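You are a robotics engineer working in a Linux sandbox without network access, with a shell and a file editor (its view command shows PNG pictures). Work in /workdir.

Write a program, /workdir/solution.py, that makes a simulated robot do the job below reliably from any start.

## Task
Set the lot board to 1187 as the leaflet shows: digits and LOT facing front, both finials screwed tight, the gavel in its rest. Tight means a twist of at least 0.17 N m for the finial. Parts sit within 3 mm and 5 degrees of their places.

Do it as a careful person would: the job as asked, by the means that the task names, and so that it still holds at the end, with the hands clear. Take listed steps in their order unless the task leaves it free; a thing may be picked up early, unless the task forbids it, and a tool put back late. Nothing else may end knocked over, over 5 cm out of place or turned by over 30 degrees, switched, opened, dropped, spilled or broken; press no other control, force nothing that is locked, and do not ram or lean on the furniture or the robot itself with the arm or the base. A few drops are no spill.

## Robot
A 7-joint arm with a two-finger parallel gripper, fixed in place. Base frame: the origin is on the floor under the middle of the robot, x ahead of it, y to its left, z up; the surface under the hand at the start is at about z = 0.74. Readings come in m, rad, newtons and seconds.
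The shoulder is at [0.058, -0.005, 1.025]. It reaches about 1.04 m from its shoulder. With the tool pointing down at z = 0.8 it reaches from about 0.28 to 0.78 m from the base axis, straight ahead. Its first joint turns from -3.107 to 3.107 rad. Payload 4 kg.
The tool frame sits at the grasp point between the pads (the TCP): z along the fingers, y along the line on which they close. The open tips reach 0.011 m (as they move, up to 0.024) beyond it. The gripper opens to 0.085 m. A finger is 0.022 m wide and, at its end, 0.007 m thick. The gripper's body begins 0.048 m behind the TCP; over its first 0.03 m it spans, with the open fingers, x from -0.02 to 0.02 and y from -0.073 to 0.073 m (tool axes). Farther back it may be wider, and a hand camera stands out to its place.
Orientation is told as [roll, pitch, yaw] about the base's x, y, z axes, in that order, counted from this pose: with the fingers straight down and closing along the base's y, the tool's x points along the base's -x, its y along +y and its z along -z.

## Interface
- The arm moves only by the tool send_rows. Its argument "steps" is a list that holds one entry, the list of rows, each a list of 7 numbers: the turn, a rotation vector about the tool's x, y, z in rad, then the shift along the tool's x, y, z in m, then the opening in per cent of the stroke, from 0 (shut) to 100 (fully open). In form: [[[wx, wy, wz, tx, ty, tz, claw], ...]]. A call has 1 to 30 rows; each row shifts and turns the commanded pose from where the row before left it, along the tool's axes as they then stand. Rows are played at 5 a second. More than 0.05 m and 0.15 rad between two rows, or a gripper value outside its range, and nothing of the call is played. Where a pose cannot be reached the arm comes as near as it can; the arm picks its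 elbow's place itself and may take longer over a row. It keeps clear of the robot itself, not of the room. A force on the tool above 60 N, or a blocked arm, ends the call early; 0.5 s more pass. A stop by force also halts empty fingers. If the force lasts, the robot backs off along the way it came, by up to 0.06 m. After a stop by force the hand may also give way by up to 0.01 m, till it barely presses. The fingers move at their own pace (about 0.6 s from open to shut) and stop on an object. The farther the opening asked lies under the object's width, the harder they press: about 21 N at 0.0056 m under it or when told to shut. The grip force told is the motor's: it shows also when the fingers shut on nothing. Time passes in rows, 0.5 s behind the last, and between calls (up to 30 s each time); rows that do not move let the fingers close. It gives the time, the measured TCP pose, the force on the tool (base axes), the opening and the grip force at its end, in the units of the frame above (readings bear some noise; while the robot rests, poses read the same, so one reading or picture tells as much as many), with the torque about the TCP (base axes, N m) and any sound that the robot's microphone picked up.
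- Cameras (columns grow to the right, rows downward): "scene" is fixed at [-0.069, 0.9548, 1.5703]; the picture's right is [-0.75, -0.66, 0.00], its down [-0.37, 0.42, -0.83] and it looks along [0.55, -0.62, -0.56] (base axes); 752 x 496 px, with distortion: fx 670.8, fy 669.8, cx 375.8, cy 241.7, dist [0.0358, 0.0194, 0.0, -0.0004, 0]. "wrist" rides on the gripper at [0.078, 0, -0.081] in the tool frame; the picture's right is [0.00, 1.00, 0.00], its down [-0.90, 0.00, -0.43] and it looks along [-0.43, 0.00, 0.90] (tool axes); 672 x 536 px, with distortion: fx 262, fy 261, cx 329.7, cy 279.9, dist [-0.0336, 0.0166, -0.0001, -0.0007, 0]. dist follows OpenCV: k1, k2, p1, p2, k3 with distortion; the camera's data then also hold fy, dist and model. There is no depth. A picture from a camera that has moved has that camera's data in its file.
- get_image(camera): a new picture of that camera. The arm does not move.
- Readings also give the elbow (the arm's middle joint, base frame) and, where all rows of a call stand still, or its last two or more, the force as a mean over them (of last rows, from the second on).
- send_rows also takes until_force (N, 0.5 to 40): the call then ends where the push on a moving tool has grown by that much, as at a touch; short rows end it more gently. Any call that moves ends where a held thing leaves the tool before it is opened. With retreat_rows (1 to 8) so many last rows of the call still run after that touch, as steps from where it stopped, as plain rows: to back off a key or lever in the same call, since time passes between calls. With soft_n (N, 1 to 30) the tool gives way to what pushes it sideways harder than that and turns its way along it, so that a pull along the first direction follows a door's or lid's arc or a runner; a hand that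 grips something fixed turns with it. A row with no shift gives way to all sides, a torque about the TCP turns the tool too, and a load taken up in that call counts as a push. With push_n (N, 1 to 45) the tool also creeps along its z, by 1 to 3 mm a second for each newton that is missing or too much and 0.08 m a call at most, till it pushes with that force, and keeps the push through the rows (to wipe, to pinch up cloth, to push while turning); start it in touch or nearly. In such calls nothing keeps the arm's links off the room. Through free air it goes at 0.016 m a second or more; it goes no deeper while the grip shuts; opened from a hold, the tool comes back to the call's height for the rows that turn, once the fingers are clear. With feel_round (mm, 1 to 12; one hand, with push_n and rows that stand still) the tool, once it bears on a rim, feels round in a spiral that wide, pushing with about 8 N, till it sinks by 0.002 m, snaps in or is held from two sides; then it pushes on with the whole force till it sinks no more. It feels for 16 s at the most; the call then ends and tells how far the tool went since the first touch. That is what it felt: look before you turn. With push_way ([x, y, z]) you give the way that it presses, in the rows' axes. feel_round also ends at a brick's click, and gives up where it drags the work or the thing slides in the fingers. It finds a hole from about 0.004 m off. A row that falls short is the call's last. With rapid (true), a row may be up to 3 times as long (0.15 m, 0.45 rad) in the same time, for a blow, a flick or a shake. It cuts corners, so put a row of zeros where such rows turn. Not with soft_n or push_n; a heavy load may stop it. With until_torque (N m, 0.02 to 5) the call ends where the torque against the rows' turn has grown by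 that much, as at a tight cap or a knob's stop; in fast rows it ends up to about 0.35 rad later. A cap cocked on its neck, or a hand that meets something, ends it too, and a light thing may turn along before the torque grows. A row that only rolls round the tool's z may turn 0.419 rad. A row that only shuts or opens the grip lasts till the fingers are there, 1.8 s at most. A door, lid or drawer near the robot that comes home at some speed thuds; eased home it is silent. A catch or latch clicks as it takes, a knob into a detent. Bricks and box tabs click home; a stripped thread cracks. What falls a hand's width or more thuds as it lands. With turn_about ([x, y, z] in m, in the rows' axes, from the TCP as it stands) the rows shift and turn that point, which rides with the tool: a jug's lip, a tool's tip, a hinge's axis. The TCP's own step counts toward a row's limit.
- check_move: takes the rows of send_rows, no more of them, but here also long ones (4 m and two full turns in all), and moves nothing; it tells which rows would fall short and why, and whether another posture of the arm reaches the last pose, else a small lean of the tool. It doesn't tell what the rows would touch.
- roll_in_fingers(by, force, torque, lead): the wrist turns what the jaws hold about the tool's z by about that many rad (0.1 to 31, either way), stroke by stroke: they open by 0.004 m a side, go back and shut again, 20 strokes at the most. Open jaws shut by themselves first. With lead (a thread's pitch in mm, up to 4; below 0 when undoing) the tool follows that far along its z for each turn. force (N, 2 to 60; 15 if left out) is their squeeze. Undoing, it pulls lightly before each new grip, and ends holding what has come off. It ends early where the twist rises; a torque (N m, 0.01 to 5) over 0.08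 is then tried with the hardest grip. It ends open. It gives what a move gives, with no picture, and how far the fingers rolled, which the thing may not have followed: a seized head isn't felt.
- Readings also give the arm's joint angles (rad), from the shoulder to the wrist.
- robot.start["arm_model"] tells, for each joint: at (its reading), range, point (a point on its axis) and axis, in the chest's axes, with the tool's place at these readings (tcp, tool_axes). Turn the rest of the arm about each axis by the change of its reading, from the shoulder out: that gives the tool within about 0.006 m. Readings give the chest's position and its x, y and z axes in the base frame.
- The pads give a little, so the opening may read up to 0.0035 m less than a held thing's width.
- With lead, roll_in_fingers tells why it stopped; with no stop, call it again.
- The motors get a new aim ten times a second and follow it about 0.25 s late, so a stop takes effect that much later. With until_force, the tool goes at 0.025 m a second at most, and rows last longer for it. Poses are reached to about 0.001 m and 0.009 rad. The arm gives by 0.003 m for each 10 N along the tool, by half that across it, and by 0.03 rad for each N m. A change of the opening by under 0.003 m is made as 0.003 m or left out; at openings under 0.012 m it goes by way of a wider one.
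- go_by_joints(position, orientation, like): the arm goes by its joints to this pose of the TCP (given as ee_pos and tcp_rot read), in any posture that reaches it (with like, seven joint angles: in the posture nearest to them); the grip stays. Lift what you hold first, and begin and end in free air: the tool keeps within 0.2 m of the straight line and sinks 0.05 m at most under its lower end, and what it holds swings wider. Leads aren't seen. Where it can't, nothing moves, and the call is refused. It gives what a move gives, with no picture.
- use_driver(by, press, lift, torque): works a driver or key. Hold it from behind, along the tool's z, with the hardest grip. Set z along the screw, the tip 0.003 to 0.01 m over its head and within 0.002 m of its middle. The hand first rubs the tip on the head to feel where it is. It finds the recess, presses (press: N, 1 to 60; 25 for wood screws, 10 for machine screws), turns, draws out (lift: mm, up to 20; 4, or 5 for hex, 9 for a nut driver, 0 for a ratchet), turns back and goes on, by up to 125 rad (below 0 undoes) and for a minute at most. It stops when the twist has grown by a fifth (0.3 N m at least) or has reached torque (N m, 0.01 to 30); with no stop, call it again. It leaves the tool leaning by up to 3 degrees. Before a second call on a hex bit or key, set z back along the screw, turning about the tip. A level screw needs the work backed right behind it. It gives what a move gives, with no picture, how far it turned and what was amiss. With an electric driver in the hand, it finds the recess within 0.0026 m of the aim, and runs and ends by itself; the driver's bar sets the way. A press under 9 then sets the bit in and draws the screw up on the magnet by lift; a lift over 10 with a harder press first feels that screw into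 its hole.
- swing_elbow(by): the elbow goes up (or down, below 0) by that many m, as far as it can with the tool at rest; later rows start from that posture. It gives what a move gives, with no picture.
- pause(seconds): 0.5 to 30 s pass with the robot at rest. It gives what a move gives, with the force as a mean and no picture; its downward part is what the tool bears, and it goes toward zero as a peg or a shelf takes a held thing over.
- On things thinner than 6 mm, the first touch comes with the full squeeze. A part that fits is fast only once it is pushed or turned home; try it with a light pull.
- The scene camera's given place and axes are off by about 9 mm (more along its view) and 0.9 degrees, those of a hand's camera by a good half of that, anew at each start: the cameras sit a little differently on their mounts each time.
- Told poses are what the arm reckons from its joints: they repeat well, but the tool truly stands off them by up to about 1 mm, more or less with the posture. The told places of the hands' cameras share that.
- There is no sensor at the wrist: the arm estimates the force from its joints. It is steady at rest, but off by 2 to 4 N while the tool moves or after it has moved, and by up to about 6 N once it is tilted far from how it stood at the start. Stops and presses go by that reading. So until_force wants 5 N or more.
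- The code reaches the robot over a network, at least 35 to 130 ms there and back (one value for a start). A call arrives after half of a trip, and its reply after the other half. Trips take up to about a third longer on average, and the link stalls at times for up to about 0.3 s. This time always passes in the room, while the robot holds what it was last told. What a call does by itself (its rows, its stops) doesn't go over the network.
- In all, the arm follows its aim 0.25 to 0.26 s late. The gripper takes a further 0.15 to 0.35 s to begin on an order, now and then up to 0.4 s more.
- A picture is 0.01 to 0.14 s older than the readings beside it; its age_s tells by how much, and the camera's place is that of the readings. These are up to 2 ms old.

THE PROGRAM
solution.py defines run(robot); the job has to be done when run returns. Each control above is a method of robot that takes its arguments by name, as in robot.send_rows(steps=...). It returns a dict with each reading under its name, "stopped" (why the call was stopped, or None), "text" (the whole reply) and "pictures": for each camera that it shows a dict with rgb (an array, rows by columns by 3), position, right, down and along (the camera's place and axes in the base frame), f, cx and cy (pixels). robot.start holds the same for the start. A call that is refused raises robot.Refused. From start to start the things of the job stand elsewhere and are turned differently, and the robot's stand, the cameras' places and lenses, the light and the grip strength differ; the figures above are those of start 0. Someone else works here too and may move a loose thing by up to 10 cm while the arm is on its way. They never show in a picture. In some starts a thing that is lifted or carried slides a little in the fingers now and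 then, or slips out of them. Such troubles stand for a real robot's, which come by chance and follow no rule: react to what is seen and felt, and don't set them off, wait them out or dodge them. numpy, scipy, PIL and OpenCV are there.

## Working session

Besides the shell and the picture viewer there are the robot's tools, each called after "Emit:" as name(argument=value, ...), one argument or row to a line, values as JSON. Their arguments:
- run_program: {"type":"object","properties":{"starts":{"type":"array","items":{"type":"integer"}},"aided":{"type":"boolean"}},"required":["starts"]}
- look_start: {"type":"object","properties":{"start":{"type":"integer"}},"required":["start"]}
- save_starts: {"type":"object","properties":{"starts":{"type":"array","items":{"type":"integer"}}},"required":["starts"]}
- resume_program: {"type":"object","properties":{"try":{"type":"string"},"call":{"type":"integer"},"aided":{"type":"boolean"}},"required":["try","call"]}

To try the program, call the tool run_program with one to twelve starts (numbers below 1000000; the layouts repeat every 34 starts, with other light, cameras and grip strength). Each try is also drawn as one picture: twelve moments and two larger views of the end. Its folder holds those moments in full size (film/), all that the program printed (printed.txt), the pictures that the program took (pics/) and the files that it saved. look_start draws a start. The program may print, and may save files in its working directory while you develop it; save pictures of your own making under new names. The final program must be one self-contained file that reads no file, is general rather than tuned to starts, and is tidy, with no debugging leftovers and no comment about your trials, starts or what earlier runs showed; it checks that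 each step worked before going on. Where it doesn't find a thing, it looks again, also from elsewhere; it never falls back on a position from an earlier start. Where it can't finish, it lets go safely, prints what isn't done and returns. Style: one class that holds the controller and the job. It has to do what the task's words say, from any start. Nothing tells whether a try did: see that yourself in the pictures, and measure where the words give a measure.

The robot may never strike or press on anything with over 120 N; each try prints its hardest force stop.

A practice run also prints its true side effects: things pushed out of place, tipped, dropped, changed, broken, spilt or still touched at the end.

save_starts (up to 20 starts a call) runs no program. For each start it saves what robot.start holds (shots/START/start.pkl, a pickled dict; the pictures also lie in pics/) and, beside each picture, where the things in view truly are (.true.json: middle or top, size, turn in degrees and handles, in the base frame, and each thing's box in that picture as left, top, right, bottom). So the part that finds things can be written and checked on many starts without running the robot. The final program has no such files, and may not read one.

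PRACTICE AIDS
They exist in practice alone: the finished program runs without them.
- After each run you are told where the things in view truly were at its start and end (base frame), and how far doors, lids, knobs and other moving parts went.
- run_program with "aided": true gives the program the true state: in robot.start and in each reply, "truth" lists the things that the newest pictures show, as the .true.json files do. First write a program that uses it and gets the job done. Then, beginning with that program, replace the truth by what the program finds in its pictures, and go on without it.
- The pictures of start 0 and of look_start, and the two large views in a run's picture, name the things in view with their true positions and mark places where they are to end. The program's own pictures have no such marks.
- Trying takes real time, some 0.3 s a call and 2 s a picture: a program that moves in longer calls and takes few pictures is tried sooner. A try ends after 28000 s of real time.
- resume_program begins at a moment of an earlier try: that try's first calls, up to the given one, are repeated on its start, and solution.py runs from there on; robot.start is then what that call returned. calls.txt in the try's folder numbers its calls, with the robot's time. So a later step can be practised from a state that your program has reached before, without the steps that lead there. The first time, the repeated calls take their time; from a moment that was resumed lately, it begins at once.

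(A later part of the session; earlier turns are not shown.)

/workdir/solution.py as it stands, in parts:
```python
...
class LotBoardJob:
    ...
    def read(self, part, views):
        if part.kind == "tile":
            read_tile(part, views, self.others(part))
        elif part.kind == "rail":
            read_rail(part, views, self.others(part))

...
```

Emit:
run_program(
  starts=[68,69,70,71,72,73,74,75,76,77,78,79],
)

```text
start 68: the program ran to its end; ended at 810 s after 260 calls; force stops 0; side effects: none; picture: runs/037_start68/film.png
truly, at the start (base frame, m): number one tile middle [0.542, 0.421, 0.783], turned -97.0 degrees; number one tile middle [0.664, 0.375, 0.783], turned -88.0 degrees; number eight tile middle [0.659, 0.499, 0.783], turned -88.0 degrees; number seven tile middle [0.549, 0.482, 0.783], turned -97.0 degrees; header rail middle [0.745, -0.05, 0.755], turned -87.0 degrees; gavel middle [0.492, -0.179, 0.753], turned -88.0 degrees; finial middle [0.683, -0.019, 0.756], turned -76.0 degrees; finial middle [0.667, -0.108, 0.756], turned -105.0 degrees; number four tile middle [0.534, 0.359, 0.783], turned -97.0 degrees; tile holder middle [0.542, 0.421, 0.751], turned -97.0 degrees; lot board middle [0.58, 0.15, 0.808], turned -90.0 degrees; number three tile middle [0.662, 0.437, 0.783], turned -88.0 degrees
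truly, at the end (base frame, m): number one tile middle [0.62, 0.228, 0.799], turned -90.0 degrees; number one tile middle [0.62, 0.176, 0.799], turned -90.0 degrees; number eight tile middle [0.621, 0.124, 0.799], turned -90.0 degrees; number seven tile middle [0.62, 0.072, 0.799], turned -91.0 degrees; header rail middle [0.621, 0.149, 0.85], turned -90.0 degrees; gavel middle [0.551, 0.144, 0.781], turned -90.0 degrees; finial middle [0.62, 0.028, 0.881], turned -6.0 degrees; finial middle [0.62, 0.272, 0.881], turned -124.0 degrees; lot board middle [0.58, 0.15, 0.808], turned -90.0 degrees; number four tile middle [0.534, 0.359, 0.783], turned -97.0 degrees
Done: tile 1 of 1187.
Done: tile 2 of 1187.
Done: tile 3 of 1187.
Done: tile 4 of 1187.
Done: header rail.
Done: left finial.
Done: right finial.
Done: gavel.

start 69: the program ran to its end; ended at 859 s after 294 calls; force stops 0; side effects: none; picture: runs/037_start69/film.png
truly, at the start (base frame, m): number one tile middle [0.397, 0.313, 0.783], turned -61.0 degrees; number one tile middle [0.708, 0.18, 0.783], turned -102.0 degrees; number eight tile middle [0.734, 0.302, 0.783], turned -102.0 degrees; number seven tile middle [0.367, 0.367, 0.783], turned -61.0 degrees; header rail middle [0.638, -0.252, 0.755], turned -84.0 degrees; gavel middle [0.473, -0.268, 0.753], turned -48.0 degrees; finial middle [0.75, -0.178, 0.752], turned 180.0 degrees; finial middle [0.725, -0.237, 0.756], turned -109.0 degrees; number four tile middle [0.427, 0.259, 0.783], turned -61.0 degrees; tile holder middle [0.397, 0.313, 0.751], turned -61.0 degrees; number three tile middle [0.721, 0.241, 0.783], turned -102.0 degrees; lot board middle [0.58, 0.05, 0.808], turned -90.0 degrees; tile holder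 middle [0.721, 0.241, 0.751], turned -102.0 degrees
truly, at the end (base frame, m): number one tile middle [0.621, 0.076, 0.799], turned -90.0 degrees; number one tile middle [0.62, 0.128, 0.799], turned -91.0 degrees; number eight tile middle [0.62, 0.024, 0.799], turned -90.0 degrees; number seven tile middle [0.62, -0.028, 0.799], turned -90.0 degrees; header rail middle [0.62, 0.049, 0.85], turned -90.0 degrees; gavel middle [0.551, 0.044, 0.781], turned -90.0 degrees; finial middle [0.62, 0.172, 0.881], turned 82.0 degrees; finial middle [0.62, -0.072, 0.881], turned -137.0 degrees; number four tile middle [0.427, 0.259, 0.783], turned -61.0 degrees; lot board middle [0.58, 0.05, 0.808], turned -90.0 degrees; tile holder middle [0.397, 0.313, 0.751], turned -61.0 degrees; number three tile middle [0.721, 0.241, 0.783], turned -102.0 degrees; tile holder middle [0.721, 0.241, 0.751], turned -102.0 degrees
Done: tile 1 of 1187.
Done: tile 2 of 1187.
Done: tile 3 of 1187.
Done: tile 4 of 1187.
Done: header rail.
Setback: the finial has moved.
Done: left finial.
Done: right finial.
Done: gavel.

start 70: the program ran to its end; ended at 829 s after 261 calls; force stops 0; side effects: none; picture: runs/037_start70/film.png
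truly, at the start (base frame, m): number one tile middle [0.45, 0.309, 0.783], turned -71.0 degrees; number one tile middle [0.676, 0.245, 0.783], turned -104.0 degrees; number eight tile middle [0.706, 0.366, 0.783], turned -104.0 degrees; number seven tile middle [0.43, 0.368, 0.783], turned -71.0 degrees; header rail middle [0.705, -0.203, 0.755], turned 97.0 degrees; gavel middle [0.418, -0.26, 0.753], turned -106.0 degrees; finial middle [0.591, -0.16, 0.756], turned -101.0 degrees; finial middle [0.563, -0.203, 0.756], turned -76.0 degrees; lot board middle [0.53, 0.05, 0.808], turned -90.0 degrees; leaflet middle [0.867, 0.034, 0.873], turned -92.0 degrees; number four tile middle [0.471, 0.251, 0.783], turned -71.0 degrees
truly, at the end (base frame, m): number one tile middle [0.57, 0.128, 0.799], turned -90.0 degrees; number one tile middle [0.57, 0.076, 0.799], turned -91.0 degrees; number eight tile middle [0.57, 0.024, 0.799], turned -90.0 degrees; number seven tile middle [0.57, -0.028, 0.799], turned -90.0 degrees; header rail middle [0.571, 0.051, 0.85], turned -90.0 degrees; gavel middle [0.501, 0.044, 0.781], turned -90.0 degrees; finial middle [0.57, -0.072, 0.881], turned -96.0 degrees; finial middle [0.57, 0.172, 0.881], turned -103.0 degrees; number four tile middle [0.471, 0.251, 0.783], turned -71.0 degrees; lot board middle [0.53, 0.05, 0.808], turned -90.0 degrees; tile holder middle [0.45, 0.309, 0.751], turned -71.0 degrees; number three tile middle [0.691, 0.305, 0.783], turned -104.0 degrees
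Done: tile 1 of 1187.
Done: tile 2 of 1187.
Done: tile 3 of 1187.
Done: tile 4 of 1187.
Done: header rail.
Done: left finial.
Done: right finial.
Done: gavel.

start 71: the program ran to its end; ended at 790 s after 243 calls; force stops 0; side effects: none; picture: runs/037_start71/film.png
truly, at the start (base frame, m): number one tile middle [0.405, 0.388, 0.783], turned -85.0 degrees; number one tile middle [0.643, 0.327, 0.783], turned -57.0 degrees; number eight tile middle [0.575, 0.43, 0.783], turned -57.0 degrees; number seven tile middle [0.4, 0.45, 0.783], turned -85.0 degrees; header rail middle [0.714, -0.146, 0.755], turned -87.0 degrees; gavel middle [0.488, -0.183, 0.753], turned -79.0 degrees; finial middle [0.631, 0.017, 0.756], turned -69.0 degrees; finial middle [0.658, -0.181, 0.756], turned -104.0 degrees; lot board middle [0.53, 0.1, 0.808], turned -90.0 degrees; leaflet middle [0.844, 0.225, 0.873], turned -86.0 degrees; number four tile middle [0.41, 0.326, 0.783], turned -85.0 degrees; number three tile middle [0.609, 0.378, 0.783], turned -57.0 degrees; tile holder middle [0.609, 0.378, 0.751], turned -57.0 degrees
truly, at the end (base frame, m): number one tile middle [0.57, 0.179, 0.799], turned -90.0 degrees; number one tile middle [0.57, 0.127, 0.799], turned -90.0 degrees; number eight tile middle [0.57, 0.074, 0.799], turned -90.0 degrees; number seven tile middle [0.57, 0.022, 0.799], turned -90.0 degrees; header rail middle [0.57, 0.1, 0.85], turned -90.0 degrees; gavel middle [0.501, 0.094, 0.781], turned -90.0 degrees; finial middle [0.57, 0.222, 0.881], turned -6.0 degrees; finial middle [0.57, -0.022, 0.881], turned -126.0 degrees; lot board middle [0.53, 0.1, 0.808], turned -90.0 degrees; number four tile middle [0.41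, 0.326, 0.783], turned -85.0 degrees; number three tile middle [0.609, 0.378, 0.783], turned -57.0 degrees
Done: tile 1 of 1187.
Done: tile 2 of 1187.
Done: tile 3 of 1187.
Done: tile 4 of 1187.
Done: header rail.
Done: left finial.
Done: right finial.
Done: gavel.

start 72: the program ran to its end; ended at 949 s after 294 calls; force stops 0; side effects: none; picture: runs/037_start72/film.png
truly, at the start (base frame, m): number one tile middle [0.478, 0.327, 0.783], turned -101.0 degrees; number one tile middle [0.614, 0.346, 0.783], turned -84.0 degrees; number eight tile middle [0.6, 0.469, 0.783], turned -84.0 degrees; number seven tile middle [0.49, 0.388, 0.783], turned -101.0 degrees; header rail middle [0.443, 0.084, 0.755], turned 121.0 degrees; gavel middle [0.529, -0.173, 0.753], turned -59.0 degrees; finial middle [0.757, -0.092, 0.756], turned -54.0 degrees; finial middle [0.766, -0.154, 0.752], turned 50.0 degrees
truly, at the end (base frame, m): number one tile middle [0.67, 0.178, 0.799], turned -90.0 degrees; number one tile middle [0.67, 0.126, 0.799], turned -90.0 degrees; number eight tile middle [0.67, 0.074, 0.799], turned -90.0 degrees; number seven tile middle [0.67, 0.022, 0.799], turned -90.0 degrees; header rail middle [0.671, 0.099, 0.85], turned -90.0 degrees; gavel middle [0.601, 0.096, 0.781], turned -90.0 degrees; finial middle [0.67, 0.222, 0.881], turned -78.0 degrees; finial middle [0.67, -0.022, 0.881], turned 68.0 degrees; number four tile middle [0.467, 0.266, 0.783], turned -101.0 degrees; lot board middle [0.63, 0.1, 0.808], turned -90.0 degrees; tile holder middle [0.478, 0.327, 0.751], turned -101.0 degrees
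Done: tile 1 of 1187.
Done: tile 2 of 1187.
Done: tile 3 of 1187.
Done: tile 4 of 1187.
Done: header rail.
Done: left finial.
Done: right finial.
Done: gavel.

start 73: the program ran to its end; ended at 1030 s after 386 calls; force stops 0; side effects: none; picture: runs/037_start73/film.png
truly, at the start (base frame, m): number one tile middle [0.469, 0.31, 0.783], turned -92.0 degrees; number one tile middle [0.572, 0.24, 0.783], turned -81.0 degrees; number eight tile middle [0.554, 0.363, 0.783], turned -81.0 degrees; number seven tile middle [0.471, 0.372, 0.783], turned -92.0 degrees; header rail middle [0.643, -0.367, 0.755], turned 89.0 degrees; gavel middle [0.47, -0.312, 0.753], turned -68.0 degrees; finial middle [0.712, -0.218, 0.752], turned -147.0 degrees; finial middle [0.74, -0.303, 0.756], turned -108.0 degrees; number four tile middle [0.467, 0.248, 0.783], turned -92.0 degrees; number three tile middle [0.563, 0.302, 0.783], turned -81.0 degrees; tile holder middle [0.469, 0.31, 0.751], turned -92.0 degrees; tile holder middle [0.563, 0.302, 0.751], turned -81.0 degrees; lot board middle [0.58, 0.0, 0.808], turned -90.0 degrees
truly, at the end (base frame, m): number one tile middle [0.619, 0.078, 0.799], turned -90.0 degrees; number one tile middle [0.62, 0.027, 0.799], turned -90.0 degrees; number eight tile middle [0.62, -0.025, 0.799], turned -90.0 degrees; number seven tile middle [0.62, -0.077, 0.799], turned -90.0 degrees; header rail middle [0.62, 0.001, 0.85], turned -90.0 degrees; gavel middle [0.551, -0.006, 0.781], turned -90.0 degrees; finial middle [0.62, 0.122, 0.881], turned -148.0 degrees; finial middle [0.62, -0.122, 0.881], turned -167.0 degrees; number four tile middle [0.467, 0.248, 0.783], turned -92.0 degrees; lot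 board middle [0.58, 0.0, 0.808], turned -90.0 degrees; number three tile middle [0.563, 0.301, 0.783], turned -81.0 degrees; tile holder middle [0.469, 0.31, 0.751], turned -92.0 degrees; tile holder middle [0.563, 0.301, 0.751], turned -81.0 degrees
Done: tile 1 of 1187.
Done: tile 2 of 1187.
Done: tile 3 of 1187.
Done: tile 4 of 1187.
Setback: the part slipped out of the fingers.
Done: header rail.
Setback: the part slipped out of the fingers.
Setback: the left finial lay where it couldn't be gripped.
Done: left finial.
Done: right finial.
Done: gavel.

start 74: the program ran to its end; ended at 916 s after 287 calls; force stops 0; side effects: none; picture: runs/037_start74/film.png
truly, at the start (base frame, m): number one tile middle [0.424, 0.41, 0.783], turned -122.0 degrees; number one tile middle [0.558, 0.319, 0.783], turned -96.0 degrees; number eight tile middle [0.571, 0.443, 0.783], turned -96.0 degrees; number seven tile middle [0.457, 0.462, 0.783], turned -122.0 degrees; header rail middle [0.579, -0.256, 0.755], turned 93.0 degrees; gavel middle [0.375, -0.138, 0.753], turned -109.0 degrees; finial middle [0.682, -0.138, 0.752], turned 157.0 degrees; finial middle [0.651, -0.217, 0.756], turned -76.0 degrees; lot board middle [0.53, 0.1, 0.808], turned -90.0 degrees
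truly, at the end (base frame, m): number one tile middle [0.571, 0.178, 0.799], turned -90.0 degrees; number one tile middle [0.57, 0.126, 0.799], turned -90.0 degrees; number eight tile middle [0.57, 0.074, 0.799], turned -90.0 degrees; number seven tile middle [0.57, 0.021, 0.799], turned -90.0 degrees; header rail middle [0.57, 0.099, 0.85], turned -90.0 degrees; gavel middle [0.503, 0.094, 0.781], turned -90.0 degrees; finial middle [0.57, -0.022, 0.881], turned 23.0 degrees; finial middle [0.57, 0.222, 0.881], turned -95.0 degrees; lot board middle [0.53, 0.1, 0.808], turned -90.0 degrees; leaflet middle [0.74, 0.138, 0.873], turned -86.0 degrees; number four tile middle [0.391, 0.357, 0.783], turned -122.0 degrees; number three tile middle [0.565, 0.381, 0.783], turned -96.0 degrees
Done: tile 1 of 1187.
Done: tile 2 of 1187.
Done: tile 3 of 1187.
Done: tile 4 of 1187.
Done: header rail.
Done: left finial.
Done: right finial.
Done: gavel.

start 75: the program ran to its end; ended at 895 s after 294 calls; force stops 0; side effects: none; picture: runs/037_start75/film.png
truly, at the start (base frame, m): number one tile middle [0.408, 0.195, 0.783], turned -120.0 degrees; number one tile middle [0.59, 0.25, 0.783], turned -81.0 degrees; number eight tile middle [0.57, 0.372, 0.783], turned -81.0 degrees; number seven tile middle [0.44, 0.249, 0.783], turned -120.0 degrees; header rail middle [0.632, -0.273, 0.755], turned -84.0 degrees; gavel middle [0.514, -0.284, 0.753], turned -82.0 degrees; finial middle [0.728, -0.199, 0.752], turned 2.0 degrees; finial middle [0.761, -0.264, 0.756], turned -55.0 degrees; lot board middle [0.58, 0.05, 0.808], turned -90.0 degrees; number four tile middle [0.377, 0.142, 0.783], turned -120.0 degrees
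truly, at the end (base frame, m): number one tile middle [0.62, 0.128, 0.799], turned -90.0 degrees; number one tile middle [0.62, 0.076, 0.799], turned -90.0 degrees; number eight tile middle [0.62, 0.023, 0.799], turned -90.0 degrees; number seven tile middle [0.62, -0.028, 0.799], turned -90.0 degrees; header rail middle [0.619, 0.05, 0.85], turned -90.0 degrees; gavel middle [0.551, 0.044, 0.781], turned -91.0 degrees; finial middle [0.62, 0.172, 0.881], turned 11.0 degrees; finial middle [0.619, -0.072, 0.881], turned -112.0 degrees; number four tile middle [0.377, 0.142, 0.783], turned -120.0 degrees; lot board middle [0.58, 0.05, 0.808], turned -90.0 degrees; tile holder middle [0.408, 0.195, 0.751], turned -120.0 degrees; number three tile middle [0.58, 0.311, 0.783], turned -81.0 degrees; tile holder middle [0.58, 0.311, 0.751], turned -81.0 degrees; leaflet middle [0.832, 0.096, 0.873], turned -94.0 degrees
Done: tile 1 of 1187.
Done: tile 2 of 1187.
Setback: the part slipped out of the fingers.
Done: tile 3 of 1187.
Done: tile 4 of 1187.
Done: header rail.
Done: left finial.
Done: right finial.
Done: gavel.

start 76: the program ran to its end; ended at 831 s after 273 calls; force stops 0; side effects: none; picture: runs/037_start76/film.png
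truly, at the start (base frame, m): number one tile middle [0.457, 0.327, 0.783], turned -79.0 degrees; number one tile middle [0.597, 0.286, 0.783], turned -117.0 degrees; number eight tile middle [0.654, 0.397, 0.783], turned -117.0 degrees; number seven tile middle [0.445, 0.388, 0.783], turned -79.0 degrees; header rail middle [0.58, -0.265, 0.755], turned -90.0 degrees; gavel middle [0.398, -0.235, 0.753], turned -60.0 degrees; finial middle [0.69, -0.191, 0.756], turned -93.0 degrees; finial middle [0.644, -0.118, 0.752], turned 41.0 degrees; lot board middle [0.53, 0.05, 0.808], turned -90.0 degrees; number four tile middle [0.469, 0.266, 0.783], turned -79.0 degrees; leaflet middle [0.827, 0.121, 0.873], turned -93.0 degrees; number three tile middle [0.625, 0.341, 0.783], turned -117.0 degrees; tile holder middle [0.457, 0.327, 0.751], turned -79.0 degrees; tile holder middle [0.625, 0.341, 0.751], turned -117.0 degrees
truly, at the end (base frame, m): number one tile middle [0.57, 0.128, 0.799], turned -90.0 degrees; number one tile middle [0.57, 0.076, 0.799], turned -90.0 degrees; number eight tile middle [0.57, 0.024, 0.799], turned -90.0 degrees; number seven tile middle [0.57, -0.028, 0.799], turned -90.0 degrees; header rail middle [0.57, 0.051, 0.85], turned -90.0 degrees; gavel middle [0.502, 0.046, 0.781], turned -90.0 degrees; finial middle [0.57, -0.072, 0.881], turned -115.0 degrees; finial middle [0.57, 0.172, 0.881], turned -162.0 degrees; lot board middle [0.53, 0.05, 0.808], turned -90.0 degrees; number four tile middle [0.469, 0.266, 0.783], turned -79.0 degrees; tile holder middle [0.457, 0.327, 0.751], turned -79.0 degrees; number three tile middle [0.625, 0.341, 0.783], turned -117.0 degrees; leaflet middle [0.827, 0.121, 0.873], turned -93.0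 degrees; tile holder middle [0.625, 0.341, 0.751], turned -117.0 degrees
Done: tile 1 of 1187.
Done: tile 2 of 1187.
Done: tile 3 of 1187.
Done: tile 4 of 1187.
Done: header rail.
Done: left finial.
Done: right finial.
Done: gavel.

start 77: the program ran to its end; ended at 861 s after 300 calls; force stops 0; side effects: none; picture: runs/037_start77/film.png
truly, at the start (base frame, m): number one tile middle [0.575, 0.35, 0.783], turned -79.0 degrees; number one tile middle [0.711, 0.289, 0.783], turned -80.0 degrees; number eight tile middle [0.69, 0.412, 0.783], turned -80.0 degrees; number seven tile middle [0.564, 0.411, 0.783], turned -79.0 degrees; header rail middle [0.675, -0.261, 0.755], turned -87.0 degrees; gavel middle [0.542, -0.233, 0.753], turned -78.0 degrees; finial middle [0.746, -0.106, 0.756], turned -102.0 degrees; finial middle [0.741, -0.266, 0.752], turned -3.0 degrees; lot board middle [0.63, 0.05, 0.808], turned -90.0 degrees; number four tile middle [0.587, 0.289, 0.783], turned -79.0 degrees; leaflet middle [0.899, -0.016, 0.873], turned -97.0 degrees; tile holder middle [0.575, 0.35, 0.751], turned -79.0 degrees; number three tile middle [0.701, 0.351, 0.783], turned -80.0 degrees
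truly, at the end (base frame, m): number one tile middle [0.67, 0.128, 0.799], turned -90.0 degrees; number one tile middle [0.67, 0.075, 0.799], turned -90.0 degrees; number eight tile middle [0.67, 0.023, 0.799], turned -90.0 degrees; number seven tile middle [0.67, -0.028, 0.799], turned -90.0 degrees; header rail middle [0.669, 0.05, 0.85], turned -90.0 degrees; gavel middle [0.601, 0.044, 0.781], turned -90.0 degrees; finial middle [0.67, 0.172, 0.881], turned 23.0 degrees; finial middle [0.67, -0.072, 0.881], turned 71.0 degrees; lot board middle [0.63, 0.05, 0.808], turned -90.0 degrees; number four tile middle [0.587, 0.289, 0.783], turned -79.0 degrees; tile holder middle [0.575, 0.35, 0.751], turned -79.0 degrees
Done: tile 1 of 1187.
Done: tile 2 of 1187.
Done: tile 3 of 1187.
Done: tile 4 of 1187.
Done: header rail.
Done: left finial.
Setback: the finial has moved.
Done: right finial.
Done: gavel.

start 78: the program ran to its end; ended at 899 s after 281 calls; force stops 0; side effects: none; picture: runs/037_start78/film.png
truly, at the start (base frame, m): number one tile middle [0.423, 0.281, 0.783], turned -82.0 degrees; number one tile middle [0.666, 0.315, 0.783], turned -98.0 degrees; number eight tile middle [0.683, 0.438, 0.783], turned -98.0 degrees; number seven tile middle [0.414, 0.343, 0.783], turned -82.0 degrees; header rail middle [0.64, -0.203, 0.755], turned -90.0 degrees; gavel middle [0.538, -0.185, 0.753], turned -97.0 degrees; finial middle [0.695, -0.087, 0.756], turned -76.0 degrees; finial middle [0.699, -0.157, 0.756], turned -83.0 degrees; lot board middle [0.58, 0.1, 0.808], turned -90.0 degrees; number four tile middle [0.431, 0.22, 0.783], turned -82.0 degrees
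truly, at the end (base frame, m): number one tile middle [0.621, 0.126, 0.799], turned -90.0 degrees; number one tile middle [0.62, 0.178, 0.799], turned -90.0 degrees; number eight tile middle [0.62, 0.074, 0.799], turned -90.0 degrees; number seven tile middle [0.62, 0.022, 0.799], turned -89.0 degrees; header rail middle [0.62, 0.1, 0.85], turned -90.0 degrees; gavel middle [0.552, 0.094, 0.781], turned -90.0 degrees; finial middle [0.62, 0.222, 0.881], turned -99.0 degrees; finial middle [0.62, -0.022, 0.881], turned -101.0 degrees; number four tile middle [0.431, 0.22, 0.783], turned -82.0 degrees; lot board middle [0.58, 0.1, 0.808], turned -90.0 degrees; tile holder middle [0.423, 0.281, 0.751], turned -82.0 degrees
Setback: the part slipped out of the fingers.
Done: tile 1 of 1187.
Done: tile 2 of 1187.
Done: tile 3 of 1187.
Done: tile 4 of 1187.
Done: header rail.
Done: left finial.
Done: right finial.
Done: gavel.

start 79: the program ran to its end; ended at 904 s after 314 calls; force stops 0; side effects: none; picture: runs/037_start79/film.png
truly, at the start (base frame, m): number one tile middle [0.431, 0.358, 0.783], turned -76.0 degrees; number one tile middle [0.626, 0.253, 0.783], turned -82.0 degrees; number eight tile middle [0.609, 0.376, 0.783], turned -82.0 degrees; number seven tile middle [0.416, 0.418, 0.783], turned -76.0 degrees; header rail middle [0.59, -0.28, 0.755], turned -90.0 degrees; gavel middle [0.398, -0.245, 0.753], turned -88.0 degrees; finial middle [0.668, -0.119, 0.756], turned -123.0 degrees; finial middle [0.777, -0.209, 0.756], turned -126.0 degrees; lot board middle [0.53, 0.05, 0.808], turned -90.0 degrees; number four tile middle [0.446, 0.298, 0.783], turned -76.0 degrees; number three tile middle [0.617, 0.315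, 0.783], turned -82.0 degrees; leaflet middle [0.812, 0.15, 0.873], turned -78.0 degrees
truly, at the end (base frame, m): number one tile middle [0.571, 0.128, 0.799], turned -90.0 degrees; number one tile middle [0.57, 0.076, 0.799], turned -90.0 degrees; number eight tile middle [0.57, 0.024, 0.799], turned -90.0 degrees; number seven tile middle [0.57, -0.028, 0.799], turned -90.0 degrees; header rail middle [0.571, 0.05, 0.85], turned -90.0 degrees; gavel middle [0.502, 0.045, 0.781], turned -90.0 degrees; finial middle [0.57, 0.172, 0.881], turned -154.0 degrees; finial middle [0.57, -0.072, 0.881], turned 179.0 degrees; lot board middle [0.53, 0.05, 0.808], turned -90.0 degrees; number four tile middle [0.446, 0.298, 0.783], turned -76.0 degrees; number three tile middle [0.617, 0.315, 0.783], turned -82.0 degrees; leaflet middle [0.812, 0.15, 0.873], turned -78.0 degrees; tile holder middle [0.617, 0.315, 0.751], turned -82.0 degrees; tile holder middle [0.431, 0.358, 0.751], turned -76.0 degrees
Done: tile 1 of 1187.
Done: tile 2 of 1187.
Done: tile 3 of 1187.
Done: tile 4 of 1187.
Setback: the fingers missed the rail.
Setback: the part slipped out of the fingers.
Done: header rail.
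Done: left finial.
Done: right finial.
Done: gavel.
```

```bash
cd /workdir && md5sum solution.py && wc -l solution.py && python3 -c "import ast;ast.parse(open('solution.py').read());print('parses')" && grep -nE "open\(|pickle|truth|imwrite|\.save\(|np\.load" solution.py | head; grep -nE "^class |^def " solution.py; ls
```

```text
76866ab3ab566f24495d73bd53512c65  solution.py
1714 solution.py
parses
773:def is_open(start, end, is_clear):
795:                skip = next((k for k in range(len(rest) - 1, 1, -1) if is_open(rest[0], rest[k], is_clear)), 1)
1159:            if all(is_open(*leg, is_clear) for leg in zip(route, route[1:])):
26:def frame(place=(0, 0, 0), turn=(0, 0, 0)):
33:def carry(pose, points):
37:def inverse(pose):
41:def turn_of(pose):
45:def shifted(pose, by):
49:def length(vectors):
53:def direction(slope, bearing):
58:def attitude(pose, squared=False):
70:def solid(points, tint, sharp=False):
85:def block(xs, ys, zs):
89:def rounded(half_x, half_y, radius, z):
96:def turned(profile, at=(0, 0, 0), axis=2):
108:def board_model():
126:def leaflet_model():
145:def fingertip(opening):
151:def hand_model(opening):
166:def thing(kind, pose):
170:def depth_in(solids, points):
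175:def resting(kind, turn, floor=0.0):
182:def glyphs(drawing):
223:def ramp(values, zero, one):
227:def project(view, points):
234:def rays(view, pixels):
240:def sample(image, pixels):
246:def within(view, pixels, border):
250:def pixel_grid(view, step):
255:def cast(view, things, pixels):
277:def tint_maps(view):
299:def make_view(picture, mount, fault, opening):
314:def camera_pose(picture):
321:def outline(view, item, others):
351:def find_edges(view, pixels, normal, tint, reach):
371:def fit(item, views, others, slack, reach=8, axes=np.eye(3), camera_slack=None):
408:def belief(item, views, others):
460:def grid(low, high, step):
464:def at_height(flat, height):
468:def tint_charter(views, things, tint):
490:def find_mat(views):
498:def stencil(kind, pose, heights):
511:def on_mat(mat, low, high, border):
516:def resting_guesses(kind, chart, mat):
541:def tumbled_guesses(kind, chart, mat):
573:def upturned(pose):
581:def best_fit(kind, poses, views, others, slack, reach):
601:def refit(kind, pose, views, others):
619:def overlaps(item, other):
624:def holder_under(kind, pose):
629:def search(kind, views, mat, things, hints=()):
652:def search_near(part, views, others):
659:def face_pixels(view, item, others, pose, x, ys, zs):
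669:def match_glyphs(item, views, others, pose, x, candidates, pitch):
685:def read_tile(tile, views, others):
695:def read_rail(rail, views, others):
723:def pose_of(stance):
727:def posture(pose):
743:def in_reach(pose, spare=0.0):
749:def stance_of(pose, near=None):
761:def between(start, end, step, turn):
768:def clear_part(start, end, is_clear):
773:def is_open(start, end, is_clear):
777:def detour(start, goal, is_clear):
802:def backed(pose, distance):
806:def skin(solids, spacing):
819:def hand_skin(opening):
828:def part_skin(kind):
832:def clearance(points, things, floor=TABLE):
845:def bounds(kind):
852:def grasps(across, width, cost, slanted_tips, turns=(0 * X,), price=1 / 15):
866:def mirrored(slanted_tips):
871:def reaching(points, slants, depths):
881:def tile_grasps():
892:def rail_grasps():
902:def gavel_grasps():
910:def finial_grasps():
917:def odd_grasps():
948:def likenesses(kind, pose):
958:def summit(points):
963:def awkwardness(tool):
989:def changes(slides, tilts, slack, doubt):
1000:class Setback(Exception):
1004:def task(name, kind, seat, entry, engaged, play=4, digit=None):
1011:class LotBoardJob:
1713:def run(robot):
__pycache__
dev
pics
runs
shots
solution.py
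src
start0
```

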